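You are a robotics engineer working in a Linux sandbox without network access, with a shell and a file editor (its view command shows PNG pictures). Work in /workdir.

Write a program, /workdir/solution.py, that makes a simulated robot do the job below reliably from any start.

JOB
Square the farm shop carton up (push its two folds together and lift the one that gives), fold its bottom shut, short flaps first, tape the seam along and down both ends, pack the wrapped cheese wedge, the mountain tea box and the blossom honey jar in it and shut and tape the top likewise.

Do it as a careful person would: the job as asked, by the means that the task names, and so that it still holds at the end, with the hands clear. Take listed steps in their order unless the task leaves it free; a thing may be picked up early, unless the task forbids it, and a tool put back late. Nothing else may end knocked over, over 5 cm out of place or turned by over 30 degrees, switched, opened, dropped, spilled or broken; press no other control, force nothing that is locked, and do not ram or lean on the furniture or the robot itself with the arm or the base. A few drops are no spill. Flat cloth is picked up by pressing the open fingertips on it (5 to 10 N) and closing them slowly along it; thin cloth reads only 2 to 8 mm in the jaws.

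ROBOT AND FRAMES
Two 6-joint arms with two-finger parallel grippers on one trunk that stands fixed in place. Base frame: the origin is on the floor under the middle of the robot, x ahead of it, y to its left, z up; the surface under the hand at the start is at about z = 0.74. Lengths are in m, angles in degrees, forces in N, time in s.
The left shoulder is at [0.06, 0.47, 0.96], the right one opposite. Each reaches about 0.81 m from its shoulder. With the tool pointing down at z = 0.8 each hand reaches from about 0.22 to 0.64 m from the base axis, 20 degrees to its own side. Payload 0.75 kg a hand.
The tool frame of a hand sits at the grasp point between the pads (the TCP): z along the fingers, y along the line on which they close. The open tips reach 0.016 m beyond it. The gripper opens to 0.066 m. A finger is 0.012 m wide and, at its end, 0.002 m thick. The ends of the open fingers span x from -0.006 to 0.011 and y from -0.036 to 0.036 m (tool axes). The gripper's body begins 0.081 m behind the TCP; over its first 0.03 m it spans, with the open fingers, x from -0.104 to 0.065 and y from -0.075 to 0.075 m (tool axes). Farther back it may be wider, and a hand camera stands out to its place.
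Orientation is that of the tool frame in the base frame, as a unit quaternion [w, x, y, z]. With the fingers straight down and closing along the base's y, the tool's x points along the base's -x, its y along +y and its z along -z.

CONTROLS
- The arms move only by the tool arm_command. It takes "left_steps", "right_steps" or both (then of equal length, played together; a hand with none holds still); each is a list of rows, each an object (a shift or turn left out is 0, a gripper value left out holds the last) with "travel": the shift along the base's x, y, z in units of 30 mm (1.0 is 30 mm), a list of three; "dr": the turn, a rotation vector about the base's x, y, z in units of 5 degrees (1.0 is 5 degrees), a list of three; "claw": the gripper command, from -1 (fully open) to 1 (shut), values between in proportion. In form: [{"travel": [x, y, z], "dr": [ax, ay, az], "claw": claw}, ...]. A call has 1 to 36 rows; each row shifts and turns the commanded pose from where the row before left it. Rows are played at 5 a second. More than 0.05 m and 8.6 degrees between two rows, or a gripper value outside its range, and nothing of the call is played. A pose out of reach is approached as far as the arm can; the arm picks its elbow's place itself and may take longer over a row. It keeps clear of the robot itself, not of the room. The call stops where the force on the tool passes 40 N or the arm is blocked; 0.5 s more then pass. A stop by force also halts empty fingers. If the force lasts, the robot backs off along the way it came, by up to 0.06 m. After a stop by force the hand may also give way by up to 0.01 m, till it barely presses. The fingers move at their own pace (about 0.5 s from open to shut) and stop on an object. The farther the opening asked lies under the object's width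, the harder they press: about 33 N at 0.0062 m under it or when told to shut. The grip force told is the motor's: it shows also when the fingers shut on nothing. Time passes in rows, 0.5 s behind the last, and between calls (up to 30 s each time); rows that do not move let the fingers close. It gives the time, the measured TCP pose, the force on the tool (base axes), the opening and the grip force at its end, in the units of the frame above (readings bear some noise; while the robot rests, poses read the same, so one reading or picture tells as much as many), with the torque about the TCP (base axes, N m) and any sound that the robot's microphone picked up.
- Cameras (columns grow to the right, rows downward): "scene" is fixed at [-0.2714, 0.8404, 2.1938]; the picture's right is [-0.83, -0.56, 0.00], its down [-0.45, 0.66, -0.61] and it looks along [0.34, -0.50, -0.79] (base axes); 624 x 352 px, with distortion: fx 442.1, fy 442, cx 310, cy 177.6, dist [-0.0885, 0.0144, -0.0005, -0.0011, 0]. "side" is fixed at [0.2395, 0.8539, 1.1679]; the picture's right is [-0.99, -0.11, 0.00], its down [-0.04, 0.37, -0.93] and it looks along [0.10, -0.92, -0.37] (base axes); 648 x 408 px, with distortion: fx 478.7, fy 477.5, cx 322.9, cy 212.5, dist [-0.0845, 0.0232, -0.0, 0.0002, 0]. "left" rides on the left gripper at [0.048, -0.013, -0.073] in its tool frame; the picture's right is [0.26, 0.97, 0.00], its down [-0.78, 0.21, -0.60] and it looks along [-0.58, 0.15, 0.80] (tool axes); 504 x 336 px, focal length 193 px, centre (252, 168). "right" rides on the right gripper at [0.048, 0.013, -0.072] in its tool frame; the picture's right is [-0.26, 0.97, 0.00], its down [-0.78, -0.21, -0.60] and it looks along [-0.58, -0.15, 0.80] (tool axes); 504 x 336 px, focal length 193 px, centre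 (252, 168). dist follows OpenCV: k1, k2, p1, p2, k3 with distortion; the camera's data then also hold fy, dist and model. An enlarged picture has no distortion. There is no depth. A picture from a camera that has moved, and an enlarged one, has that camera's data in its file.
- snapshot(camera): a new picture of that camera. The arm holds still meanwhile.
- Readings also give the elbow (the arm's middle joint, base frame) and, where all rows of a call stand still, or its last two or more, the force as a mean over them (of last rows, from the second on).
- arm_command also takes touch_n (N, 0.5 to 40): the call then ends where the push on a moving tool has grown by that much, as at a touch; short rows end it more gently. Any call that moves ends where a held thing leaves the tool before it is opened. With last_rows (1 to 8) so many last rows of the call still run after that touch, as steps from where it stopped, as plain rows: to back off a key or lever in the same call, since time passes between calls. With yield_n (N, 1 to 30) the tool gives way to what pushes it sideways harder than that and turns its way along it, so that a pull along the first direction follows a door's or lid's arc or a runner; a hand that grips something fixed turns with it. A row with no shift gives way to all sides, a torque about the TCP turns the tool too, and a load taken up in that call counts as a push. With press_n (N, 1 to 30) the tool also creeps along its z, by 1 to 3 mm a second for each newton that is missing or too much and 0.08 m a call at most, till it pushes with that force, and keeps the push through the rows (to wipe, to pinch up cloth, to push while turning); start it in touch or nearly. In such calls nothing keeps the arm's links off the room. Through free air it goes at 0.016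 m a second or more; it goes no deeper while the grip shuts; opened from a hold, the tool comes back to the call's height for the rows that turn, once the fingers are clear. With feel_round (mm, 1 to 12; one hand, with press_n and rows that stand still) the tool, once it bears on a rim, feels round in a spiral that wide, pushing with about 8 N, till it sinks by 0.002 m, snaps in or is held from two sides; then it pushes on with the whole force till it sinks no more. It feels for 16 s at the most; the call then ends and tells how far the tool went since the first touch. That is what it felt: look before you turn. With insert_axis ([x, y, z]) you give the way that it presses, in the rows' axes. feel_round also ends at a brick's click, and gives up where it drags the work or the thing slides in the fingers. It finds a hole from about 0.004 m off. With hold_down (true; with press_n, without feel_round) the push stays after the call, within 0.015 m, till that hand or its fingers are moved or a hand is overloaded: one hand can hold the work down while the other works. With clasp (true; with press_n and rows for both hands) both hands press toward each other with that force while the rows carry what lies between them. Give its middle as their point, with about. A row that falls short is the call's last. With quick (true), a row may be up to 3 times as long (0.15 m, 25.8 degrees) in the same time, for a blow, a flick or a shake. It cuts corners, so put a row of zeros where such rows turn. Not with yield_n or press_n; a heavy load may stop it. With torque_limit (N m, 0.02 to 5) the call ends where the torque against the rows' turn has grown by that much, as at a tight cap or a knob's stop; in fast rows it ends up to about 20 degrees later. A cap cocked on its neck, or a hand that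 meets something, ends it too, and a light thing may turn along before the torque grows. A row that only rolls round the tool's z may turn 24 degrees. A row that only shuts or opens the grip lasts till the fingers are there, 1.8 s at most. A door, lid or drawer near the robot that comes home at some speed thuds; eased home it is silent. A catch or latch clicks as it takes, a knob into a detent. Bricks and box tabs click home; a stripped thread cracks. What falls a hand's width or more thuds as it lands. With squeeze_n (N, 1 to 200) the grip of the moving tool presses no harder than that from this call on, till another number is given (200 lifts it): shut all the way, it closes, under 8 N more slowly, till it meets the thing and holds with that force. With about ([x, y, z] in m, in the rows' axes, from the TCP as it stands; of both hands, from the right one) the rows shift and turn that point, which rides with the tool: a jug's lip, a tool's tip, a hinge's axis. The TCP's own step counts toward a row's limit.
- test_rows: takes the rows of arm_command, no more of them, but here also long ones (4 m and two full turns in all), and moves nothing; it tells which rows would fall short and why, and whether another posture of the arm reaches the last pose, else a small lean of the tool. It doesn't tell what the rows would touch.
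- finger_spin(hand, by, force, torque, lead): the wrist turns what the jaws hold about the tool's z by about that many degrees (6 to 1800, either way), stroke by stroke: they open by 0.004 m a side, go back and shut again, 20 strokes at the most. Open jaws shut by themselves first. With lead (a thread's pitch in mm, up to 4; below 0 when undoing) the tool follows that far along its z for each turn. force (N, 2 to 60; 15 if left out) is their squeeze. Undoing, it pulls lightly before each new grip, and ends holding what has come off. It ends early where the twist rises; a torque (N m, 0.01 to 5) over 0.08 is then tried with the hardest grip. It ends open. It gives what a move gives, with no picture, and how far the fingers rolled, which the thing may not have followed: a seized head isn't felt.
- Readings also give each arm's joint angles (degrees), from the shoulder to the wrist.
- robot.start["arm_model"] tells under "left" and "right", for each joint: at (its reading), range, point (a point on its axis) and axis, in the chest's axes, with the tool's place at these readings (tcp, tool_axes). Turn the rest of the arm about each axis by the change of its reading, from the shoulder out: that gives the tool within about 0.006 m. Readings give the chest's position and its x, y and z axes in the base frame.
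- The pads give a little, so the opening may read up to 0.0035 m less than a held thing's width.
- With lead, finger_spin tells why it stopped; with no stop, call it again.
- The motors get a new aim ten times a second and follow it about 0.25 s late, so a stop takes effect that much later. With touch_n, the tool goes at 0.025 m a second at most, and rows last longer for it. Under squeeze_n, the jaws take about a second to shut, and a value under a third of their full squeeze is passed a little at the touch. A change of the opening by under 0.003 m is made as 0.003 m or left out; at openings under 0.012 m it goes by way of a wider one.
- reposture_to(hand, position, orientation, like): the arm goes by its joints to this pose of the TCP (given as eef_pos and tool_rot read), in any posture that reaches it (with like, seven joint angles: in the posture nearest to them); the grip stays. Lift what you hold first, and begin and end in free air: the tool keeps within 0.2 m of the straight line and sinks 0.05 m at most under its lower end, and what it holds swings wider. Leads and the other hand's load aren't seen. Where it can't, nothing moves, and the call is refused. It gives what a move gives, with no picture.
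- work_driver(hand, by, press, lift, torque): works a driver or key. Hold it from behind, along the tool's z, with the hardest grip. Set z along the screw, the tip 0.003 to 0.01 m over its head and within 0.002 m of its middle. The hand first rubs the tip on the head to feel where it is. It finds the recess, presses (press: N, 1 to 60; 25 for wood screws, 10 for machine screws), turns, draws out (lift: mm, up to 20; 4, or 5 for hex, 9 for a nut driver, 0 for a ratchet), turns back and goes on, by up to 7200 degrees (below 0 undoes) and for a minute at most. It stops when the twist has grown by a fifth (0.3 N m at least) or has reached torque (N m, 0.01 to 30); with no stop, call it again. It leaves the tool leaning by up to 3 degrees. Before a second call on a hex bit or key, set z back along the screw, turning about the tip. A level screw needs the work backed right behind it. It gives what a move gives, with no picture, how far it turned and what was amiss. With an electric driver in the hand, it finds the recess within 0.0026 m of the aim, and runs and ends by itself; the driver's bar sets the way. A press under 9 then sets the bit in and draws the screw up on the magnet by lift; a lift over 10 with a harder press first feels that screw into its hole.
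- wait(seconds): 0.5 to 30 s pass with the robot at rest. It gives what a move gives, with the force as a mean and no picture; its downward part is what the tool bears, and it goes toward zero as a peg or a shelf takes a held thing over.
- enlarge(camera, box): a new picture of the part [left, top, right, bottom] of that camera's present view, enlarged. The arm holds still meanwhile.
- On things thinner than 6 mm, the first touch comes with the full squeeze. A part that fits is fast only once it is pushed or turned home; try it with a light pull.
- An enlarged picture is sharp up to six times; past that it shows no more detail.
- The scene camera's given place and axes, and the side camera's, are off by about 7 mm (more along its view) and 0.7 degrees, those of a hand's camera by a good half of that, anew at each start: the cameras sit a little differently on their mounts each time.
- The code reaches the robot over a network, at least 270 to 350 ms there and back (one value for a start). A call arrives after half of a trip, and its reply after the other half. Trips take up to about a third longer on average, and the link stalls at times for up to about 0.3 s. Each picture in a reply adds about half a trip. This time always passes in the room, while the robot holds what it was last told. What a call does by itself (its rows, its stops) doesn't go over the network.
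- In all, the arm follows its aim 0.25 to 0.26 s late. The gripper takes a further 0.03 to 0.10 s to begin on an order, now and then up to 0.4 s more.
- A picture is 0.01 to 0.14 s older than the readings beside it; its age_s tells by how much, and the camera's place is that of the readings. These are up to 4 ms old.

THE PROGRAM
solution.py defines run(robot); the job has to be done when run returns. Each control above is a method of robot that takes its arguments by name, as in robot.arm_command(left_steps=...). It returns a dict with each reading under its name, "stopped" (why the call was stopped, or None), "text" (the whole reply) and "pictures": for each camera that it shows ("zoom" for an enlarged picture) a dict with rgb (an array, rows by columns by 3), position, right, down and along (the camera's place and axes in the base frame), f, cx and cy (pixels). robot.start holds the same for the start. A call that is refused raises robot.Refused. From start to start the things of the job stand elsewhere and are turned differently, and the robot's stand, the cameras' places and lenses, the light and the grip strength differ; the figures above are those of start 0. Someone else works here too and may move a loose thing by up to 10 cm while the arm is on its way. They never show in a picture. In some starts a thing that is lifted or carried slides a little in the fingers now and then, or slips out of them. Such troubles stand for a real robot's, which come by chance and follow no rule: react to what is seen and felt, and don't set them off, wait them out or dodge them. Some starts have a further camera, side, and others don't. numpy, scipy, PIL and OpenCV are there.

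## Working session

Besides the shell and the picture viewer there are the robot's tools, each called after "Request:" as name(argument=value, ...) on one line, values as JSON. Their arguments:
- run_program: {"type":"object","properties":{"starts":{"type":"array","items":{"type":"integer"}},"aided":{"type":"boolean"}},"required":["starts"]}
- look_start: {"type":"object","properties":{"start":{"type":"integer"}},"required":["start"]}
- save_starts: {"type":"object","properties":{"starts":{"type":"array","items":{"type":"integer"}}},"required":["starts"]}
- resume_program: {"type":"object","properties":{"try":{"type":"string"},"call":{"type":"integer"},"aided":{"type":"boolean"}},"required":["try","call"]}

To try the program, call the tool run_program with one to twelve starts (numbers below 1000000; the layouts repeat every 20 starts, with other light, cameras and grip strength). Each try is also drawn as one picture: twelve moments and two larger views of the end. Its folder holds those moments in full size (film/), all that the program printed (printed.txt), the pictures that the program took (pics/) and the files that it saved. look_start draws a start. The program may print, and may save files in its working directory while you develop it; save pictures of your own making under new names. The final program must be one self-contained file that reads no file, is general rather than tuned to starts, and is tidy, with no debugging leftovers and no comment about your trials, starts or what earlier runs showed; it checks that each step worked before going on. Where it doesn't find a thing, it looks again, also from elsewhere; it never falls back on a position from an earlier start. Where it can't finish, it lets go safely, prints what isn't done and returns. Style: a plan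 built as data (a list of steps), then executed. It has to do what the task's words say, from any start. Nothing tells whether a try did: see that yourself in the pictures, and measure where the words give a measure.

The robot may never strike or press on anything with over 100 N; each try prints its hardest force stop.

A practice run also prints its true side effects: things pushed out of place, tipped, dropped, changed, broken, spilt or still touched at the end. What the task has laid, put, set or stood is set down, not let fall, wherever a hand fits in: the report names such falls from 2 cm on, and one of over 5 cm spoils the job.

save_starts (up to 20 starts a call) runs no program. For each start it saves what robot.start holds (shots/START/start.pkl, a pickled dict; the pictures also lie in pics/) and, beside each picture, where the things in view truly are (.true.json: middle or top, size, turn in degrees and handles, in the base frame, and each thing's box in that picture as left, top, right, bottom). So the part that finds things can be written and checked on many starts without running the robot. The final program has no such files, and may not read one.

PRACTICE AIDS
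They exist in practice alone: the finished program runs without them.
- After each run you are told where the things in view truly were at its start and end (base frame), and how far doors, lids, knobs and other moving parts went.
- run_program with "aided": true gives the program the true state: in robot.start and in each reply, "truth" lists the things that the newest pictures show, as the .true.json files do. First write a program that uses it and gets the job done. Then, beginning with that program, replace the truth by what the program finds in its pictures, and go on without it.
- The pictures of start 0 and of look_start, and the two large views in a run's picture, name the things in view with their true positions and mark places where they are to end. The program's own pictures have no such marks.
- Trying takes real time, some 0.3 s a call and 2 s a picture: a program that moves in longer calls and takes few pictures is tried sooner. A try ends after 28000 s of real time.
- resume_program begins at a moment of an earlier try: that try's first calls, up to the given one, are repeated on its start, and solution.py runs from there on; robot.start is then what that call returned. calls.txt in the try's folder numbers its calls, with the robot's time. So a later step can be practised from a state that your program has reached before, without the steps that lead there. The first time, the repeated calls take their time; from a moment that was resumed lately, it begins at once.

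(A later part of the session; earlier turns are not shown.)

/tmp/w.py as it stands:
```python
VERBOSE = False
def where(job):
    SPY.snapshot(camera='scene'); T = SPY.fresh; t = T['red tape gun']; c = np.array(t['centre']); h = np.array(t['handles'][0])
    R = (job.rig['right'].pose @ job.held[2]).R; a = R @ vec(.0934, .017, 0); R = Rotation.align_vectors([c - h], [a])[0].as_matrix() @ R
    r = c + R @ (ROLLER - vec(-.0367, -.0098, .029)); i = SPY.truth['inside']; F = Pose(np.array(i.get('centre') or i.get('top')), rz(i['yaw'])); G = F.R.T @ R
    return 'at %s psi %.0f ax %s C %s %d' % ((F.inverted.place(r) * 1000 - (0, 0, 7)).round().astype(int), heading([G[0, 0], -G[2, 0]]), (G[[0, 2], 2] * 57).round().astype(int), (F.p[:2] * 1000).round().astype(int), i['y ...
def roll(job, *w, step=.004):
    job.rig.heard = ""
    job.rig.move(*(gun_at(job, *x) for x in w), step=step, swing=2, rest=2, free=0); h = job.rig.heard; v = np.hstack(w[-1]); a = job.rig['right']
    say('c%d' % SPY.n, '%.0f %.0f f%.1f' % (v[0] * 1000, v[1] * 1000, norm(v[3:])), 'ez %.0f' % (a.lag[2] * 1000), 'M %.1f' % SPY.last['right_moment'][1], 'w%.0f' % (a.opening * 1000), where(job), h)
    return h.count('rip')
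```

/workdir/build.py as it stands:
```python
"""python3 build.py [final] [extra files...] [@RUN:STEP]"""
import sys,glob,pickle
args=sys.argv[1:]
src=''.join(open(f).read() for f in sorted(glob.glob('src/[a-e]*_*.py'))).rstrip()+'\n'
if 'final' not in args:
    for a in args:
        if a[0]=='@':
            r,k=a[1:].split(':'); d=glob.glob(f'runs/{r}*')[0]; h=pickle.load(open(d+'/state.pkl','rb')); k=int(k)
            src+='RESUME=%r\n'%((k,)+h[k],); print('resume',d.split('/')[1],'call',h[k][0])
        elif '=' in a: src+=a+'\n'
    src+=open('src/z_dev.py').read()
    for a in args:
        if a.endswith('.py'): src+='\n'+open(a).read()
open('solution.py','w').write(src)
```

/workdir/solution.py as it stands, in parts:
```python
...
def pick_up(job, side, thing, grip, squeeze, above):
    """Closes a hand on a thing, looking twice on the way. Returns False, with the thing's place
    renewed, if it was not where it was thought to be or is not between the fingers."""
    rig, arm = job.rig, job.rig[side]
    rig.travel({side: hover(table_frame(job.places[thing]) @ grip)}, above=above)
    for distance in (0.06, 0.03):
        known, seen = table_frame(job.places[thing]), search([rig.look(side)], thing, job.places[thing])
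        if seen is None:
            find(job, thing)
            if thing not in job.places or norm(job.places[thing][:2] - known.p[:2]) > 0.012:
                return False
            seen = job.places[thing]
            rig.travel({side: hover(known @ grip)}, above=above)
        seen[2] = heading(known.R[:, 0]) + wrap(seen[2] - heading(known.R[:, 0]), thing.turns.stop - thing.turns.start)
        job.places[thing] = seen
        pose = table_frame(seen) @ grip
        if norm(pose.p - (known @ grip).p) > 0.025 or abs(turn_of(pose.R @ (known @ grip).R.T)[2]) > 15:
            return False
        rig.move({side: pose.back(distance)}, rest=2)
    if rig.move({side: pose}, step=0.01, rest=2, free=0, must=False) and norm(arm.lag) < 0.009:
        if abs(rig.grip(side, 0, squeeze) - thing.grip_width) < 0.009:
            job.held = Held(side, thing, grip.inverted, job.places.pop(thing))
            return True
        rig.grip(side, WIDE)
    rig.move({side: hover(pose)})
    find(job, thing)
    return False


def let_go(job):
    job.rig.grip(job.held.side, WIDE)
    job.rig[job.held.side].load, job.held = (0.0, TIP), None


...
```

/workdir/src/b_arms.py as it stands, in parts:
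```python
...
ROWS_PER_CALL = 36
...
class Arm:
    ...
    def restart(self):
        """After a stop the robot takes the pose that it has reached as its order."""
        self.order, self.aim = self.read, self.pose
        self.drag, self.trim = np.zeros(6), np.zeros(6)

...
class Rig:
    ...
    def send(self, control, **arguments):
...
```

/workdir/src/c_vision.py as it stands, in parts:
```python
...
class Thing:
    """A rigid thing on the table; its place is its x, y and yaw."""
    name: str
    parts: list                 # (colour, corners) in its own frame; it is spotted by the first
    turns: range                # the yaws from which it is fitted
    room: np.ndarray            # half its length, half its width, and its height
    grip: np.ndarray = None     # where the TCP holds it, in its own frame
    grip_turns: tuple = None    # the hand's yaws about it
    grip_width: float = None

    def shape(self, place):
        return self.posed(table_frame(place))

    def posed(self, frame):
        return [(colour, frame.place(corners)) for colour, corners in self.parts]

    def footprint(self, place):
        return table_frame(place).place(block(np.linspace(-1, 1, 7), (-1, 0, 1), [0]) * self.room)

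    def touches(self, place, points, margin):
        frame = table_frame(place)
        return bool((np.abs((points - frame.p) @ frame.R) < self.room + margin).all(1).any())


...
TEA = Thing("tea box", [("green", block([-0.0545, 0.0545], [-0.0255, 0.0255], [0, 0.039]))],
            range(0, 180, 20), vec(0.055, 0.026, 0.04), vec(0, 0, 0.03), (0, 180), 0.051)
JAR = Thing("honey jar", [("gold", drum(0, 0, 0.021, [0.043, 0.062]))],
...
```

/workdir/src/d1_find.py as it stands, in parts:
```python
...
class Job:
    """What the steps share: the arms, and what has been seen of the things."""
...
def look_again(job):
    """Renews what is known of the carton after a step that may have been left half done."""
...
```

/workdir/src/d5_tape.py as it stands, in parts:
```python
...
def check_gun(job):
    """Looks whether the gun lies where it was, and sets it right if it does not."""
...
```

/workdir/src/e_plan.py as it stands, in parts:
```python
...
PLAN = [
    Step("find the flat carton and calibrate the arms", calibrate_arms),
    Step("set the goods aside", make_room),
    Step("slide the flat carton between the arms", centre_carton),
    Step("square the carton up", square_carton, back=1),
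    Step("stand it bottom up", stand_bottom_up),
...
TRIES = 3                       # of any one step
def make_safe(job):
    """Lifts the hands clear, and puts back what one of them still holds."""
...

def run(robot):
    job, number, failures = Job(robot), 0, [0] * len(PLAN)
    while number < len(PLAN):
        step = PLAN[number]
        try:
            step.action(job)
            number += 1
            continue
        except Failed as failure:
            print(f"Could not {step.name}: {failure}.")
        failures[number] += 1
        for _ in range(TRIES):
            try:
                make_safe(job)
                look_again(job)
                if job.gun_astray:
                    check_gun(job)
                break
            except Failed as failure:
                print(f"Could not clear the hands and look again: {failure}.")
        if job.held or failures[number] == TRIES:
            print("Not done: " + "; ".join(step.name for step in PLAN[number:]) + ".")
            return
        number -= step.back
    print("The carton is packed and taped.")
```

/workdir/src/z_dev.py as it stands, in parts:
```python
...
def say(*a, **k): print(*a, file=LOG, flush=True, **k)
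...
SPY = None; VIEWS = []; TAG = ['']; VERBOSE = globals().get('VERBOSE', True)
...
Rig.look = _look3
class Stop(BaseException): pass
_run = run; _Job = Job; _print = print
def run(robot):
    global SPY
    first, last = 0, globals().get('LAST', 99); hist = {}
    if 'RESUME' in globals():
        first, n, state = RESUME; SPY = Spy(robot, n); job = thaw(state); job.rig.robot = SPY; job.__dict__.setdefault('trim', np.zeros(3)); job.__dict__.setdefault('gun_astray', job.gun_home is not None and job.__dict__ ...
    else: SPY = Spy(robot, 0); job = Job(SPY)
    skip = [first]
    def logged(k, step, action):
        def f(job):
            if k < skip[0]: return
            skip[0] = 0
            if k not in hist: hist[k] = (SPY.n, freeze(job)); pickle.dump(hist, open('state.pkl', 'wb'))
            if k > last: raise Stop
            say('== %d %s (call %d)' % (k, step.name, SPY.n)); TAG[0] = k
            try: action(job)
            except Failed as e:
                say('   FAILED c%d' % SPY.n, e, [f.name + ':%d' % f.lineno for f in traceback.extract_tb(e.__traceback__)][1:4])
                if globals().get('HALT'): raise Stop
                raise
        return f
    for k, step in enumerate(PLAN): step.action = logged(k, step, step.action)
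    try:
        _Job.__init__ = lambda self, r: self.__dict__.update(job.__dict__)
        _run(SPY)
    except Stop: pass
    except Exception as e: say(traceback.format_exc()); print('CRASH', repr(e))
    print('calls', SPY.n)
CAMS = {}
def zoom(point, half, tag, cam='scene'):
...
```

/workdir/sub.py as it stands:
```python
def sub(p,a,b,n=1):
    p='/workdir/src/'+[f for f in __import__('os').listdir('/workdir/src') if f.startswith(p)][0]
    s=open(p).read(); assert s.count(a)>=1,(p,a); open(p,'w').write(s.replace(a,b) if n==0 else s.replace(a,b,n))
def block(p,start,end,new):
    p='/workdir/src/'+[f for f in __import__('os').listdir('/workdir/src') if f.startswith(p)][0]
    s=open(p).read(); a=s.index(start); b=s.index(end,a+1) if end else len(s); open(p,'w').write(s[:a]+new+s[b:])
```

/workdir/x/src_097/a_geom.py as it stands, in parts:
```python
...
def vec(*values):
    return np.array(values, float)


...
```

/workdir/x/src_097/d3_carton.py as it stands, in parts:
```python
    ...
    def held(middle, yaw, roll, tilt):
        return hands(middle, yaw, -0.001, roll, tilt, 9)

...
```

```bash
cd /workdir; cat > x/e63.py <<'E'
from sub import *
sub('c', 'vec(0, 0, 0.03), (0, 180), 0.051)', 'vec(0, 0, 0.03), (0, 180), 0.044)')
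sub('d2', 'thing.grip_width) < 0.009', 'thing.grip_width) < 0.011')
sub('c', "    grip_width: float = None\n", "    grip_width: float = None    # about, on whichever side it lies\n")
block('e', 'def run(robot)', None, '''def give_up_hold(job):
    """Lowers what could not be put back till it meets something, and lets go."""
    side = job.held.side
    job.rig.send("arm_command", **{side + "_steps": [{"travel": [0, 0, -0.3]}] * ROWS_PER_CALL}, touch_n=15)
    job.rig[side].restart()
    let_go(job)


def recover(job):
    """Empties the hands, and finds out how things stand after a step has failed."""
    for tries_left in reversed(range(TRIES)):
        try:
            if job.held and not tries_left:
                give_up_hold(job)
            make_safe(job)
            look_again(job)
            if job.gun_astray:
                check_gun(job)
            return
        except Exception as failure:
            print(f"Could not clear the hands and look again: {failure}.")
    if job.held:
        give_up_hold(job)


def run(robot):
    job, number, failures = Job(robot), 0, [0] * len(PLAN)
    while number < len(PLAN):
        step = PLAN[number]
        try:
            step.action(job)
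            number += 1
            continue
        except Exception as failure:
            print(f"Could not {step.name}: {failure}.")
        failures[number] += 1
        recover(job)
        if failures[number] == TRIES:
            print("Not done: " + "; ".join(step.name for step in PLAN[number:]) + ".")
            return
        number -= step.back
    print("The carton is packed and taped.")
''')
sub('z', '''            except Failed as e:
                say('   FAILED c%d' % SPY.n, e,''', '''            except Exception as e:
                if not isinstance(e, Failed): say('   FAILED CRASH', traceback.format_exc())
                say('   FAILED c%d' % SPY.n, e,''')
sub('z', "class Stop(BaseException): pass\n", '''class Stop(BaseException): pass
def _traced(name):
    f = globals()[name]
    def g(*a, **k):
        say('   ->', name, 'c%d' % SPY.n)
        try: return f(*a, **k)
        except Exception as e:
            say('   FAILED in', name, 'c%d' % SPY.n, repr(e), [f.name + ':%d' % f.lineno for f in traceback.extract_tb(e.__traceback__)][1:5]); raise
    globals()[name] = g
for _n in ('make_safe', 'look_again', 'check_gun', 'hang_gun', 'shove_gun', 'give_up_hold', 'return_gun'): _traced(_n)
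''')
E
PYTHONPATH=. python3 x/e63.py; python3 build.py; python3 dry2.py 0 11 2>&1 | grep -v "^The carton is\|^calls\|^Not done\|^Could" | tail; cat x/w.py | head -30; cat st.sh; cp -r src x/src_102; python3 build.py x/w.py
```

```text
0 cpu 7 clock 1347
   == 5 fold the bottom's !!! c92 ['gap 0.027']
   == 8 fold the bottom's !!! c106 ['gap 0.026']
11 cpu 7 clock 1333
   == 5 fold the bottom's !!! c89 ['gap 0.027']
   == 8 fold the bottom's !!! c103 ['gap 0.026']
def true_gun(job):
    SPY.snapshot(camera='scene'); T = SPY.fresh; t = T.get('red tape gun'); k = true_carton(T, True)
    if t is None or k is None: return None, None
    c = np.array(t['centre']); h = np.array(t['handles'][0])
    R0 = (job.rig['right'].pose @ gun_in_hand(job.gun_seat)).R; a = R0 @ vec(.0934, .017, 0); R = Rotation.align_vectors([c - h], [a])[0].as_matrix() @ R0
    u = (c - h) / norm(c - h); R = min((turn(u * k) @ R for k in np.arange(-25, 26, .5)), key=lambda Q: abs(np.degrees(np.arccos(Q[2, 2])) - t['tilt']) + .1 * norm(turn_of(Q @ R.T)))
    return Pose(c - R @ vec(-.0367, -.0098, .029), R), Pose(k[0], rz(wrap(heading(k[1][:, 0]), 180)))
I = lambda v: ' '.join('%.0f' % x for x in v)
def rel(G): return '%s p%.0f ax %s' % (I(G.place(ROLLER) * 1000 - (0, 0, 52.5)), heading([G.R[0, 0], -G.R[2, 0]]), I(G.R[[0, 2], 2] * 57))
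def where(job):
    G, F = true_gun(job)
    if G is None: return '?'
    job_true[:] = G, F
    return '@%s C %s' % (rel(F.inverted @ G), I([*((F.p - job.carton.p) @ F.R * 1000)[:2], wrap(heading(F.R[:, 0]) - heading(job.carton.R[:, 0]))]))
job_true = []
def _seen(r, job):
    n = SPY.n; g = max(FITS[-5:-1], key=lambda f: f.matched @ (1, .3)); c = FITS[-1]; w = where(job) if globals().get('WHERE', 1) else ''
    say('  see c%d' % n, I(g.values[:6] * ([1000] * 3 + [1] * 3)), '%d/%d %d' % (g.matched[0], g.in_sight[0], g.matched[1]), 'c%.1f' % c.support, '|', rel(job.carton.inverted @ job.rig['right'].pose @ gun_in_hand(job.gun_seat)), '|', w)
    if job_true:
        with open('gun.pkl', 'ab') as f: pickle.dump(dict(n=n - 1, gun=(job_true[0].p, job_true[0].R), true_carton=(job_true[1].p, job_true[1].R), carton=(job.carton.p, job.carton.R), seat=g.values[:6], push=job.rig['right'].aim.push), f)
_wrap('measure_gun', _seen)
NROLL = [0]
def roll(job, *w, step=.004):
    global VERBOSE
    job.rig.heard = ""; VERBOSE = False
    job.rig.move(*(gun_at(job, *x) for x in w), step=step, swing=step * 500, rest=2, free=0); VERBOSE = True; h = re.findall('rip|snap', job.rig.heard); v = np.hstack(w[-1]); a = job.rig['right']
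    job.stuck |= 'rip' in h and len(w[-1]) > 3
    NROLL[0] = 0 if h or len(w) > 1 else NROLL[0] + 1
    if len(v) > 3 or h:
        short = not h and not (step == .008 and norm(v[3:])) and (NROLL[0] % 4 or globals().get('WHERE', 1) < 2)
#!/bin/bash
for d in runs/$1_*; do echo "$(basename $d): $(grep '^==' $d/log.txt | tail -1)"; grep -h "FAILED\|Error\|TEXT [^N]\|thud" $d/log.txt | cut -c1-${W:-190}; done
```

Request:
run_program(starts=[19,33,35,21,22,26,28,29], aided=true)

```text
start 19: the program ran to its end; ended at 1682 s after 705 calls; force stops 0; side effects: none; picture: runs/102_start19/film.png
truly, at the start (base frame, m): farm shop carton middle [0.375, -0.125, 0.742], turned -90.0 degrees; wrapped cheese wedge middle [0.48, 0.161, 0.76], turned -16.0 degrees; farm shop carton inside top [0.33, -0.125, 0.818], turned -90.0 degrees; mountain tea box middle [0.572, 0.04, 0.76], turned -99.0 degrees; blossom honey jar middle [0.405, 0.04, 0.771], turned 22.0 degrees; farm shop carton back wall middle [0.375, -0.275, 0.751], turned to 178.0 degrees (shut 90.0, open 0.0); farm shop carton back bottom flap middle [0.286, -0.275, 0.751], turned to 0.0 degrees (shut 90.0, open 0.0); farm shop carton back top flap middle [0.464, -0.275, 0.751], turned to 0.0 degrees (shut 90.0, open 0.0); farm shop carton left wall middle [0.375, -0.09, 0.748], turned to 2.0 degrees (shut 90.0, open 0.0); farm shop carton front bottom flap middle [0.286, -0.125, 0.742], turned to 0.0 degrees (shut 90.0, open 0.0); farm shop carton front top flap middle [0.464, -0.125, 0.742], turned to 0.0 degrees (shut 90.0, open 0.0); farm shop carton left bottom flap middle [0.29, -0.09, 0.748], turned to 0.0 degrees (shut 90.0, open 0.0); farm shop carton left top flap middle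 [0.46, -0.09, 0.748], turned to 0.0 degrees (shut 90.0, open 0.0); red tape gun middle [0.394, -0.536, 0.769], turned 10.0 degrees; leaflet middle [0.729, -0.2, 0.873], turned -90.0 degrees
truly, at the end (base frame, m): farm shop carton middle [0.35, -0.064, 0.792], turned 166.0 degrees; wrapped cheese wedge middle [0.428, -0.015, 0.767], turned -101.0 degrees; farm shop carton inside top [0.369, 0.01, 0.748], turned 166.0 degrees; mountain tea box middle [0.301, 0.023, 0.767], turned -101.0 degrees; blossom honey jar middle [0.369, 0.004, 0.775], turned 37.0 degrees; red tape gun middle [0.39, -0.539, 0.769], turned 11.0 degrees; farm shop carton front top flap middle [0.359, -0.027, 0.843], turned to 90.3 degrees (shut 90.0, open 0.0)
truly, parts that move: farm shop carton back wall turns from 90 (shut) to 0 (open) degrees: 178 at the start, 45 to 178 on the way, 87.7 at the end; farm shop carton back bottom flap turns from 90 (shut) to 0 (open) degrees: 0 at the start, 0 to 90.5 on the way, 90 at the end; farm shop carton back top flap turns from 90 (shut) to 0 (open) degrees: 0 at the start, -66.1 to 90.3 on the way, 90.3 at the end; farm shop carton left wall turns from 90 (shut) to 0 (open) degrees: 2 at the start, 2 to 135 on the way, 92.3 at the end; farm shop carton front bottom flap turns from 90 (shut) to 0 (open) degrees: 0 at the start, -0.9 to 90.5 on the way, 90 at the end; farm shop carton front top flap turns from 90 (shut) to 0 (open) degrees: 0 at the start, -64.6 to 90.3 on the way, 90.3 at the end; farm shop carton left bottom flap turns from 90 (shut) to 0 (open) degrees: 0 at the start, 0 to 154.9 on the way, 89.7 at the end; farm shop carton left top flap turns from 90 (shut) to 0 (open) degrees: 0 at the start, 0 to 131.9 on the way, 90 at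 the end
Could not put the tape gun back: an arm was stopped on its way.
The carton is packed and taped.
calls 705

start 33: the program ran to its end; ended at 1701 s after 710 calls; force stops 1, the hardest at 40 N; side effects: none; picture: runs/102_start33/film.png
truly, at the start (base frame, m): farm shop carton middle [0.289, -0.163, 0.742], turned -102.0 degrees; wrapped cheese wedge middle [0.319, 0.043, 0.76], turned -30.0 degrees; farm shop carton inside top [0.245, -0.154, 0.818], turned -102.0 degrees; mountain tea box middle [0.492, -0.062, 0.76], turned 52.0 degrees; blossom honey jar middle [0.393, 0.209, 0.771], turned -17.0 degrees; farm shop carton front top flap middle [0.376, -0.181, 0.742], turned to 0.0 degrees (shut 90.0, open 0.0); farm shop carton left top flap middle [0.379, -0.146, 0.748], turned to 0.0 degrees (shut 90.0, open 0.0); farm shop carton back top flap middle [0.345, -0.328, 0.751], turned to 0.0 degrees (shut 90.0, open 0.0); farm shop carton left wall middle [0.296, -0.129, 0.748], turned to 2.0 degrees (shut 90.0, open 0.0); farm shop carton back wall middle [0.258, -0.31, 0.751], turned to 178.0 degrees (shut 90.0, open 0.0); farm shop carton right top flap middle [0.334, -0.362, 0.744], turned to -0.0 degrees (shut 90.0, open 0.0); farm shop carton right wall middle [0.251, -0.345, 0.744], turned to 2.0 degrees (shut 90.0, open 0.0); farm shop carton left bottom flap middle [0.212, -0.112, 0.748], turned to 0.0 degrees (shut 90.0, open 0.0); farm shop carton front bottom flap middle [0.202, -0.145, 0.742], turned to 0.0 degrees (shut 90.0, open 0.0); farm shop carton back bottom flap middle [0.171, -0.292, 0.751], turned to 0.0 degrees (shut 90.0, open 0.0); leaflet middle [0.684, -0.249, 0.873], turned -87.0 degrees
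truly, at the end (base frame, m): farm shop carton middle [0.34, -0.069, 0.792], turned 161.0 degrees; wrapped cheese wedge middle [0.423, -0.021, 0.767], turned -103.0 degrees; farm shop carton inside top [0.365, 0.004, 0.748], turned 161.0 degrees; mountain tea box middle [0.301, 0.023, 0.767], turned -106.0 degrees; blossom honey jar middle [0.364, 0.002, 0.775], turned -37.0 degrees; red tape gun middle [0.412, -0.599, 0.769], turned -13.0 degrees; farm shop carton front top flap middle [0.352, -0.033, 0.843], turned to 90.3 degrees (shut 90.0, open 0.0)
truly, parts that move: farm shop carton front top flap turns from 90 (shut) to 0 (open) degrees: 0 at the start, -62.4 to 90.3 on the way, 90.3 at the end; farm shop carton left top flap turns from 90 (shut) to 0 (open) degrees: 0 at the start, 0 to 131.9 on the way, 90 at the end; farm shop carton back top flap turns from 90 (shut) to 0 (open) degrees: 0 at the start, -66.8 to 90.3 on the way, 90.3 at the end; farm shop carton left wall turns from 90 (shut) to 0 (open) degrees: 2 at the start, 2 to 135 on the way, 92.3 at the end; farm shop carton back wall turns from 90 (shut) to 0 (open) degrees: 178 at the start, 45 to 178 on the way, 87.7 at the end; farm shop carton right top flap turns from 90 (shut) to 0 (open) degrees: -0 at the start, -0 to 132.4 on the way, 90 at the end; farm shop carton right wall turns from 90 (shut) to 0 (open) degrees: 2 at the start, 2 to 135 on the way, 92.3 at the end; farm shop carton left bottom flap turns from 90 (shut) to 0 (open) degrees: 0 at the start, 0 to 155.6 on the way, 89.7 at the end
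Could not take the tape gun: an arm was stopped on its way.
The carton is packed and taped.
calls 710

start 35: the program ran to its end; ended at 1610 s after 674 calls; force stops 0; side effects: none; picture: runs/102_start35/film.png
truly, at the start (base frame, m): farm shop carton middle [0.424, -0.263, 0.742], turned -123.0 degrees; wrapped cheese wedge middle [0.303, 0.194, 0.76], turned 165.0 degrees; farm shop carton inside top [0.386, -0.239, 0.818], turned -123.0 degrees; mountain tea box middle [0.509, 0.028, 0.76], turned -99.0 degrees; blossom honey jar middle [0.375, 0.018, 0.771], turned 24.0 degrees; farm shop carton left bottom flap middle [0.372, -0.187, 0.748], turned to 0.0 degrees (shut 90.0, open 0.0); farm shop carton front bottom flap middle [0.349, -0.215, 0.742], turned to 0.0 degrees (shut 90.0, open 0.0); farm shop carton left wall middle [0.443, -0.234, 0.748], turned to 2.0 degrees (shut 90.0, open 0.0); farm shop carton back bottom flap middle [0.268, -0.34, 0.751], turned to 0.0 degrees (shut 90.0, open 0.0); farm shop carton back wall middle [0.342, -0.389, 0.751], turned to 178.0 degrees (shut 90.0, open 0.0); farm shop carton right bottom flap middle [0.252, -0.372, 0.744], turned to -0.0 degrees (shut 90.0, open 0.0); farm shop carton left top flap middle [0.514, -0.28, 0.748], turned to 0.0 degrees (shut 90.0, open 0.0); farm shop carton right wall middle [0.323, -0.418, 0.744], turned to 2.0 degrees (shut 90.0, open 0.0); farm shop carton front top flap middle [0.498, -0.312, 0.742], turned to 0.0 degrees (shut 90.0, open 0.0); farm shop carton back top flap middle [0.416, -0.437, 0.751], turned to 0.0 degrees (shut 90.0, open 0.0); farm shop carton right top flap middle [0.394, -0.465, 0.744], turned to -0.0 degrees (shut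 90.0, open 0.0)
truly, at the end (base frame, m): farm shop carton middle [0.362, -0.089, 0.792], turned 166.0 degrees; wrapped cheese wedge middle [0.443, -0.037, 0.767], turned -103.0 degrees; mountain tea box middle [0.317, 0.0, 0.767], turned -104.0 degrees; blossom honey jar middle [0.381, -0.015, 0.775], turned 11.0 degrees; red tape gun middle [0.425, -0.577, 0.769], turned 4.0 degrees; farm shop carton front top flap middle [0.371, -0.052, 0.843], turned to 90.2 degrees (shut 90.0, open 0.0)
truly, parts that move: farm shop carton left bottom flap turns from 90 (shut) to 0 (open) degrees: 0 at the start, 0 to 153.6 on the way, 89.7 at the end; farm shop carton front bottom flap turns from 90 (shut) to 0 (open) degrees: 0 at the start, -0.5 to 90.4 on the way, 90 at the end; farm shop carton left wall turns from 90 (shut) to 0 (open) degrees: 2 at the start, 2 to 135 on the way, 92.4 at the end; farm shop carton back bottom flap turns from 90 (shut) to 0 (open) degrees: 0 at the start, 0 to 90.4 on the way, 90 at the end; farm shop carton back wall turns from 90 (shut) to 0 (open) degrees: 178 at the start, 45 to 178 on the way, 87.6 at the end; farm shop carton right bottom flap turns from 90 (shut) to 0 (open) degrees: -0 at the start, -0 to 154.3 on the way, 89.7 at the end; farm shop carton left top flap turns from 90 (shut) to 0 (open) degrees: 0 at the start, 0 to 131.9 on the way, 90 at the end; farm shop carton right wall turns from 90 (shut) to 0 (open) degrees: 2 at the start, 2 to 135 on the way, 92.4 at the end
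The carton is packed and taped.
calls 674

start 21: the program ran to its end; ended at 1539 s after 642 calls; force stops 0; side effects: none; picture: runs/102_start21/film.png
truly, at the start (base frame, m): wrapped cheese wedge middle [0.312, 0.008, 0.76], turned -160.0 degrees; farm shop carton inside top [0.302, -0.307, 0.818], turned -94.0 degrees; mountain tea box middle [0.404, -0.127, 0.76], turned 22.0 degrees; blossom honey jar middle [0.57, -0.028, 0.771], turned 46.0 degrees; farm shop carton back wall middle [0.335, -0.46, 0.751], turned to 178.0 degrees (shut 90.0, open 0.0); farm shop carton back top flap middle [0.424, -0.467, 0.751], turned to 0.0 degrees (shut 90.0, open 0.0); farm shop carton right wall middle [0.333, -0.495, 0.744], turned to 2.0 degrees (shut 90.0, open 0.0); farm shop carton right top flap middle [0.417, -0.502, 0.744], turned to -0.0 degrees (shut 90.0, open 0.0); farm shop carton back bottom flap middle [0.247, -0.454, 0.751], turned to 0.0 degrees (shut 90.0, open 0.0); farm shop carton right bottom flap middle [0.248, -0.489, 0.744], turned to -0.0 degrees (shut 90.0, open 0.0); farm shop carton front top flap middle [0.435, -0.317, 0.742], turned to 0.0 degrees (shut 90.0, open 0.0); farm shop carton left wall middle [0.349, -0.276, 0.748], turned to 2.0 degrees (shut 90.0, open 0.0); farm shop carton left top flap middle [0.434, -0.282, 0.748], turned to 0.0 degrees (shut 90.0, open 0.0); farm shop carton front bottom flap middle [0.258, -0.304, 0.742], turned to 0.0 degrees (shut 90.0, open 0.0); farm shop carton left bottom flap middle [0.264, -0.269, 0.748], turned to 0.0 degrees (shut 90.0, open 0.0); red tape gun middle [0.44, -0.674, 0.769], turned -5.0 degrees
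truly, at the end (base frame, m): farm shop carton middle [0.342, -0.071, 0.792], turned 161.0 degrees; wrapped cheese wedge middle [0.427, -0.026, 0.767], turned -107.0 degrees; farm shop carton inside top [0.367, 0.002, 0.748], turned 161.0 degrees; mountain tea box middle [0.308, 0.02, 0.767], turned -109.0 degrees; blossom honey jar middle [0.368, -0.003, 0.774], turned -64.0 degrees; red tape gun middle [0.434, -0.677, 0.769], turned -6.0 degrees; farm shop carton front top flap middle [0.354, -0.035, 0.843], turned to 90.3 degrees (shut 90.0, open 0.0)
truly, parts that move: farm shop carton back wall turns from 90 (shut) to 0 (open) degrees: 178 at the start, 45 to 178 on the way, 87.8 at the end; farm shop carton back top flap turns from 90 (shut) to 0 (open) degrees: 0 at the start, -65.9 to 90.3 on the way, 90.3 at the end; farm shop carton right wall turns from 90 (shut) to 0 (open) degrees: 2 at the start, 2 to 135 on the way, 92.2 at the end; farm shop carton right top flap turns from 90 (shut) to 0 (open) degrees: -0 at the start, -0 to 132.5 on the way, 90 at the end; farm shop carton back bottom flap turns from 90 (shut) to 0 (open) degrees: 0 at the start, 0 to 90.4 on the way, 90 at the end; farm shop carton right bottom flap turns from 90 (shut) to 0 (open) degrees: -0 at the start, -0 to 150.6 on the way, 89.7 at the end; farm shop carton front top flap turns from 90 (shut) to 0 (open) degrees: 0 at the start, -61.9 to 90.3 on the way, 90.3 at the end; farm shop carton left wall turns from 90 (shut) to 0 (open) degrees: 2 at the start, 2 to 135 on the way, 92.2 at the end
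The carton is packed and taped.
calls 642

start 22: the program ran to its end; ended at 1572 s after 645 calls; force stops 0; side effects: none; picture: runs/102_start22/film.png
truly, at the start (base frame, m): wrapped cheese wedge middle [0.246, 0.128, 0.76], turned 143.0 degrees; farm shop carton inside top [0.421, -0.08, 0.818], turned -98.0 degrees; mountain tea box middle [0.388, 0.207, 0.76], turned -94.0 degrees; blossom honey jar middle [0.464, 0.077, 0.771], turned 82.0 degrees; farm shop carton back bottom flap middle [0.357, -0.222, 0.751], turned to 0.0 degrees (shut 90.0, open 0.0); farm shop carton front bottom flap middle [0.377, -0.074, 0.742], turned to 0.0 degrees (shut 90.0, open 0.0); farm shop carton right bottom flap middle [0.356, -0.258, 0.744], turned to -0.0 degrees (shut 90.0, open 0.0); farm shop carton left bottom flap middle [0.385, -0.039, 0.748], turned to 0.0 degrees (shut 90.0, open 0.0); farm shop carton back wall middle [0.445, -0.234, 0.751], turned to 178.0 degrees (shut 90.0, open 0.0); farm shop carton right wall middle [0.44, -0.269, 0.744], turned to 2.0 degrees (shut 90.0, open 0.0); farm shop carton left wall middle [0.469, -0.051, 0.748], turned to 2.0 degrees (shut 90.0, open 0.0); farm shop carton back top flap middle [0.533, -0.246, 0.751], turned to 0.0 degrees (shut 90.0, open 0.0); farm shop carton right top flap middle [0.524, -0.28, 0.744], turned to -0.0 degrees (shut 90.0, open 0.0); farm shop carton front top flap middle [0.553, -0.098, 0.742], turned to 0.0 degrees (shut 90.0, open 0.0); farm shop carton left top flap middle [0.554, -0.062, 0.748], turned to 0.0 degrees (shut 90.0, open 0.0); red tape gun middle [0.378, -0.516, 0.769], turned 23.0 degrees
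truly, at the end (base frame, m): farm shop carton middle [0.351, -0.083, 0.792], turned 163.0 degrees; wrapped cheese wedge middle [0.432, -0.033, 0.767], turned -106.0 degrees; farm shop carton inside top [0.373, -0.009, 0.748], turned 163.0 degrees; mountain tea box middle [0.308, 0.008, 0.767], turned 70.0 degrees; blossom honey jar middle [0.371, -0.014, 0.775], turned 91.0 degrees; red tape gun middle [0.38, -0.516, 0.769], turned 24.0 degrees; farm shop carton front top flap middle [0.362, -0.046, 0.843], turned to 90.3 degrees (shut 90.0, open 0.0)
truly, parts that move: farm shop carton back bottom flap turns from 90 (shut) to 0 (open) degrees: 0 at the start, 0 to 90.5 on the way, 90 at the end; farm shop carton front bottom flap turns from 90 (shut) to 0 (open) degrees: 0 at the start, -1 to 90.4 on the way, 90 at the end; farm shop carton right bottom flap turns from 90 (shut) to 0 (open) degrees: -0 at the start, -0 to 154.4 on the way, 89.7 at the end; farm shop carton left bottom flap turns from 90 (shut) to 0 (open) degrees: 0 at the start, 0 to 155.8 on the way, 89.7 at the end; farm shop carton back wall turns from 90 (shut) to 0 (open) degrees: 178 at the start, 45 to 178 on the way, 87.7 at the end; farm shop carton right wall turns from 90 (shut) to 0 (open) degrees: 2 at the start, 2 to 135 on the way, 92.3 at the end; farm shop carton left wall turns from 90 (shut) to 0 (open) degrees: 2 at the start, 2 to 135 on the way, 92.3 at the end; farm shop carton back top flap turns from 90 (shut) to 0 (open) degrees: 0 at the start, -65.8 to 90.3 on the way, 90.3 at the end
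Could not pack the cheese wedge: an arm was stopped on its way.
The carton is packed and taped.
calls 645

start 26: the program ran to its end; ended at 1583 s after 650 calls; force stops 0; side effects: none; picture: runs/102_start26/film.png
truly, at the start (base frame, m): farm shop carton middle [0.48, -0.076, 0.742], turned -110.0 degrees; wrapped cheese wedge middle [0.348, 0.385, 0.76], turned 157.0 degrees; farm shop carton inside top [0.439, -0.061, 0.818], turned -110.0 degrees; mountain tea box middle [0.502, 0.229, 0.76], turned 86.0 degrees; blossom honey jar middle [0.304, 0.189, 0.771], turned 35.0 degrees; farm shop carton back bottom flap middle [0.346, -0.187, 0.751], turned to 0.0 degrees (shut 90.0, open 0.0); farm shop carton front bottom flap middle [0.397, -0.046, 0.742], turned to 0.0 degrees (shut 90.0, open 0.0); farm shop carton left bottom flap middle [0.413, -0.014, 0.748], turned to 0.0 degrees (shut 90.0, open 0.0); farm shop carton right bottom flap middle [0.337, -0.221, 0.744], turned to -0.0 degrees (shut 90.0, open 0.0); farm shop carton back wall middle [0.429, -0.217, 0.751], turned to 178.0 degrees (shut 90.0, open 0.0); farm shop carton left wall middle [0.492, -0.043, 0.748], turned to 2.0 degrees (shut 90.0, open 0.0); farm shop carton right wall middle [0.417, -0.25, 0.744], turned to 2.0 degrees (shut 90.0, open 0.0); farm shop carton back top flap middle [0.513, -0.247, 0.751], turned to 0.0 degrees (shut 90.0, open 0.0); farm shop carton left top flap middle [0.572, -0.072, 0.748], turned to 0.0 degrees (shut 90.0, open 0.0); farm shop carton front top flap middle [0.564, -0.106, 0.742], turned to 0.0 degrees (shut 90.0, open 0.0); farm shop carton right top flap middle [0.497, -0.279, 0.744], turned to -0.0 degrees (shut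 90.0, open 0.0)
truly, at the end (base frame, m): farm shop carton middle [0.349, -0.092, 0.792], turned 163.0 degrees; wrapped cheese wedge middle [0.43, -0.039, 0.767], turned 69.0 degrees; farm shop carton inside top [0.372, -0.019, 0.748], turned 163.0 degrees; mountain tea box middle [0.313, -0.003, 0.767], turned 73.0 degrees; blossom honey jar middle [0.374, -0.027, 0.774], turned -41.0 degrees; red tape gun middle [0.344, -0.419, 0.769], turned 19.0 degrees; farm shop carton front top flap middle [0.36, -0.056, 0.843], turned to 90.3 degrees (shut 90.0, open 0.0)
truly, parts that move: farm shop carton back bottom flap turns from 90 (shut) to 0 (open) degrees: 0 at the start, 0 to 90.5 on the way, 90 at the end; farm shop carton front bottom flap turns from 90 (shut) to 0 (open) degrees: 0 at the start, -0.3 to 90.5 on the way, 90 at the end; farm shop carton left bottom flap turns from 90 (shut) to 0 (open) degrees: 0 at the start, 0 to 154.3 on the way, 89.7 at the end; farm shop carton right bottom flap turns from 90 (shut) to 0 (open) degrees: -0 at the start, -0 to 157.2 on the way, 89.7 at the end; farm shop carton back wall turns from 90 (shut) to 0 (open) degrees: 178 at the start, 45 to 178 on the way, 87.6 at the end; farm shop carton left wall turns from 90 (shut) to 0 (open) degrees: 2 at the start, 2 to 135 on the way, 92.4 at the end; farm shop carton right wall turns from 90 (shut) to 0 (open) degrees: 2 at the start, 2 to 135 on the way, 92.4 at the end; farm shop carton back top flap turns from 90 (shut) to 0 (open) degrees: 0 at the start, -65.6 to 90.3 on the way, 90.3 at the end
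Could not take the tape gun: an arm was stopped on its way.
The carton is packed and taped.
calls 650

start 28: the program ran to its end; ended at 331 s after 132 calls; force stops 0; side effects: parcel honey was dropped, not set down; blossom honey jar was let fall 7 cm into its place; picture: runs/102_start28/film.png
truly, at the start (base frame, m): farm shop carton middle [0.356, -0.258, 0.742], turned -128.0 degrees; wrapped cheese wedge middle [0.397, 0.005, 0.76], turned 82.0 degrees; farm shop carton inside top [0.321, -0.231, 0.818], turned -128.0 degrees; mountain tea box middle [0.523, 0.071, 0.76], turned -74.0 degrees; blossom honey jar middle [0.296, -0.066, 0.771], turned 18.0 degrees; farm shop carton front top flap middle [0.426, -0.313, 0.742], turned to 0.0 degrees (shut 90.0, open 0.0); farm shop carton left top flap middle [0.445, -0.283, 0.748], turned to 0.0 degrees (shut 90.0, open 0.0); farm shop carton back top flap middle [0.334, -0.431, 0.751], turned to 0.0 degrees (shut 90.0, open 0.0); leaflet middle [0.647, -0.31, 0.873], turned -101.0 degrees; farm shop carton left wall middle [0.378, -0.23, 0.748], turned to 2.0 degrees (shut 90.0, open 0.0); farm shop carton left bottom flap middle [0.311, -0.178, 0.748], turned to 0.0 degrees (shut 90.0, open 0.0); farm shop carton back wall middle [0.264, -0.376, 0.751], turned to 178.0 degrees (shut 90.0, open 0.0); farm shop carton front bottom flap middle [0.286, -0.203, 0.742], turned to 0.0 degrees (shut 90.0, open 0.0); farm shop carton back bottom flap middle [0.194, -0.322, 0.751], turned to 0.0 degrees (shut 90.0, open 0.0); red tape gun middle [0.465, -0.659, 0.769], turned -6.0 degrees
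truly, at the end (base frame, m): farm shop carton middle [0.358, -0.26, 0.742], turned -129.0 degrees; wrapped cheese wedge middle [0.572, 0.259, 0.76], turned -180.0 degrees; farm shop carton inside top [0.323, -0.232, 0.819], turned -129.0 degrees; mountain tea box middle [0.572, 0.168, 0.76], turned 0.0 degrees; blossom honey jar middle [0.269, -0.123, 0.765], turned -36.0 degrees; farm shop carton left bottom flap middle [0.314, -0.179, 0.748], turned to 0.4 degrees (shut 90.0, open 0.0); farm shop carton left wall middle [0.38, -0.233, 0.748], turned to 2.0 degrees (shut 90.0, open 0.0); farm shop carton front bottom flap middle [0.289, -0.204, 0.742], turned to -0.0 degrees (shut 90.0, open 0.0); farm shop carton left top flap middle [0.446, -0.286, 0.748], turned to 0.0 degrees (shut 90.0, open 0.0); farm shop carton front top flap middle [0.427, -0.315, 0.742], turned to 0.0 degrees (shut 90.0, open 0.0); farm shop carton back bottom flap middle [0.195, -0.321, 0.751], turned to 0.0 degrees (shut 90.0, open 0.0)
truly, parts that move: farm shop carton front top flap turns from 90 (shut) to 0 (open) degrees: 0 at the start, 0 to 0 on the way, 0 at the end; farm shop carton left top flap turns from 90 (shut) to 0 (open) degrees: 0 at the start, 0 to 0 on the way, 0 at the end; farm shop carton back top flap turns from 90 (shut) to 0 (open) degrees: 0 at the start, 0 to 0 on the way, 0 at the end; farm shop carton left wall turns from 90 (shut) to 0 (open) degrees: 2 at the start, 2 to 2 on the way, 2 at the end; farm shop carton left bottom flap turns from 90 (shut) to 0 (open) degrees: 0 at the start, 0 to 0.4 on the way, 0.4 at the end; farm shop carton back wall turns from 90 (shut) to 0 (open) degrees: 178 at the start, 178 to 178 on the way, 178 at the end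; farm shop carton front bottom flap turns from 90 (shut) to 0 (open) degrees: 0 at the start, 0 to 0 on the way, -0 at the end; farm shop carton back bottom flap turns from 90 (shut) to 0 (open) degrees: 0 at the start, 0 to 0 on the way, 0 at the end
Could not set the goods aside: an arm was stopped on its way.
Could not set the goods aside: not found: the honey jar.
Could not set the goods aside: not found: the honey jar.
Not done: set the goods aside; slide the flat carton between the arms; square the carton up; stand it bottom up; fold the bottom's short flaps; turn the seam toward the robot; have the carton at the work place; fold the bottom's long flaps; take the tape gun; tape the bottom's far end; tape the bottom's seam and near end; put the tape gun back; check the tape gun's place; check the bottom's tape; turn the carton upright; spread the top's long flaps; pack the cheese wedge; pack the tea box; pack the honey jar; fold the top's short flaps; have the carton at the work place; fold the top's long flaps; take the tape gun; tape the top's far end; tape the top's seam and near end; put the tape gun back; check the tape gun's place; check the top's tape.
calls 132

start 29: the program ran to its end; ended at 1480 s after 618 calls; force stops 0; side effects: none; picture: runs/102_start29/film.png
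truly, at the start (base frame, m): farm shop carton middle [0.325, -0.175, 0.742], turned -90.0 degrees; wrapped cheese wedge middle [0.387, 0.155, 0.76], turned 7.0 degrees; farm shop carton inside top [0.28, -0.175, 0.818], turned -90.0 degrees; mountain tea box middle [0.395, 0.008, 0.76], turned 12.0 degrees; blossom honey jar middle [0.53, 0.058, 0.771], turned -175.0 degrees; farm shop carton back top flap middle [0.414, -0.325, 0.751], turned to 0.0 degrees (shut 90.0, open 0.0); farm shop carton front top flap middle [0.414, -0.175, 0.742], turned to 0.0 degrees (shut 90.0, open 0.0); farm shop carton back wall middle [0.325, -0.325, 0.751], turned to 178.0 degrees (shut 90.0, open 0.0); farm shop carton left top flap middle [0.41, -0.14, 0.748], turned to 0.0 degrees (shut 90.0, open 0.0); farm shop carton left wall middle [0.325, -0.14, 0.748], turned to 2.0 degrees (shut 90.0, open 0.0); farm shop carton back bottom flap middle [0.236, -0.325, 0.751], turned to 0.0 degrees (shut 90.0, open 0.0); farm shop carton front bottom flap middle [0.236, -0.175, 0.742], turned to 0.0 degrees (shut 90.0, open 0.0); farm shop carton left bottom flap middle [0.24, -0.14, 0.748], turned to 0.0 degrees (shut 90.0, open 0.0); leaflet middle [0.679, -0.25, 0.873], turned -90.0 degrees; red tape gun middle [0.344, -0.586, 0.769], turned 10.0 degrees
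truly, at the end (base frame, m): farm shop carton middle [0.343, -0.075, 0.792], turned 163.0 degrees; wrapped cheese wedge middle [0.422, -0.024, 0.767], turned -105.0 degrees; farm shop carton inside top [0.366, -0.001, 0.748], turned 163.0 degrees; mountain tea box middle [0.306, 0.017, 0.767], turned -108.0 degrees; blossom honey jar middle [0.366, -0.006, 0.775], turned 105.0 degrees; red tape gun middle [0.344, -0.586, 0.769], turned 9.0 degrees; farm shop carton front top flap middle [0.355, -0.038, 0.843], turned to 90.3 degrees (shut 90.0, open 0.0)
truly, parts that move: farm shop carton back top flap turns from 90 (shut) to 0 (open) degrees: 0 at the start, -66.1 to 90.3 on the way, 90.3 at the end; farm shop carton front top flap turns from 90 (shut) to 0 (open) degrees: 0 at the start, -61.8 to 90.3 on the way, 90.3 at the end; farm shop carton back wall turns from 90 (shut) to 0 (open) degrees: 178 at the start, 45 to 178 on the way, 88 at the end; farm shop carton left top flap turns from 90 (shut) to 0 (open) degrees: 0 at the start, 0 to 131.9 on the way, 90 at the end; farm shop carton left wall turns from 90 (shut) to 0 (open) degrees: 2 at the start, 2 to 135 on the way, 92 at the end; farm shop carton back bottom flap turns from 90 (shut) to 0 (open) degrees: 0 at the start, 0 to 90.5 on the way, 90 at the end; farm shop carton front bottom flap turns from 90 (shut) to 0 (open) degrees: 0 at the start, -1.3 to 90.4 on the way, 90 at the end; farm shop carton left bottom flap turns from 90 (shut) to 0 (open) degrees: 0 at the start, 0 to 153.1 on the way, 89.7 at the end
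The carton is packed and taped.
calls 618
```

```bash
cd /workdir; ./st.sh 102
```

```text
102_start19: == 28 check the top's tape (call 692)
   c586 TEXT stopped in row 14 (right hand): the held thing left the tool; the commanded pose is now the measured one {}
   FAILED c586 an arm was stopped on its way ['return_gun:1870', 'swing_gun:1808', 'travel:414']
102_start21: == 28 check the top's tape (call 629)
102_start22: == 28 check the top's tape (call 632)
   c377 TEXT stopped in row 5 (left hand): the held thing left the tool; the commanded pose is now the measured one {}
   FAILED c377 an arm was stopped on its way ['pack:1650', 'lift_good:1170', '_logged_move:2267']
102_start26: == 28 check the top's tape (call 637)
   c168 TEXT stopped in row 3 (right hand): the held thing left the tool; the commanded pose is now the measured one {}
   FAILED c168 an arm was stopped on its way ['take_gun:1817', 'lift_gun:1793', '_logged_move:2267']
102_start28: == 1 set the goods aside (call 113)
   c86 TEXT stopped in row 7 (left hand): the held thing left the tool; the commanded pose is now the measured one {}
   FAILED c86 an arm was stopped on its way ['make_room:1250', 'set_aside:1241', 'lift_good:1170']
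   FAILED c106 not found: the honey jar ['make_room:1249', 'find:920']
   FAILED c125 not found: the honey jar ['make_room:1249', 'find:920']
102_start29: == 28 check the top's tape (call 605)
102_start33: == 28 check the top's tape (call 697)
   c484 TEXT stopped in row 3 (right hand): the force on the tool passed its limit at 40 N (the readings are from after the stop); the commanded pose is now the measured one {}
   c501 TEXT stopped in row 5 (right hand): the held thing left the tool; the commanded pose is now the measured one {}
   FAILED c501 an arm was stopped on its way ['take_gun:1817', 'lift_gun:1793', '_logged_move:2267']
102_start35: == 28 check the top's tape (call 661)
```

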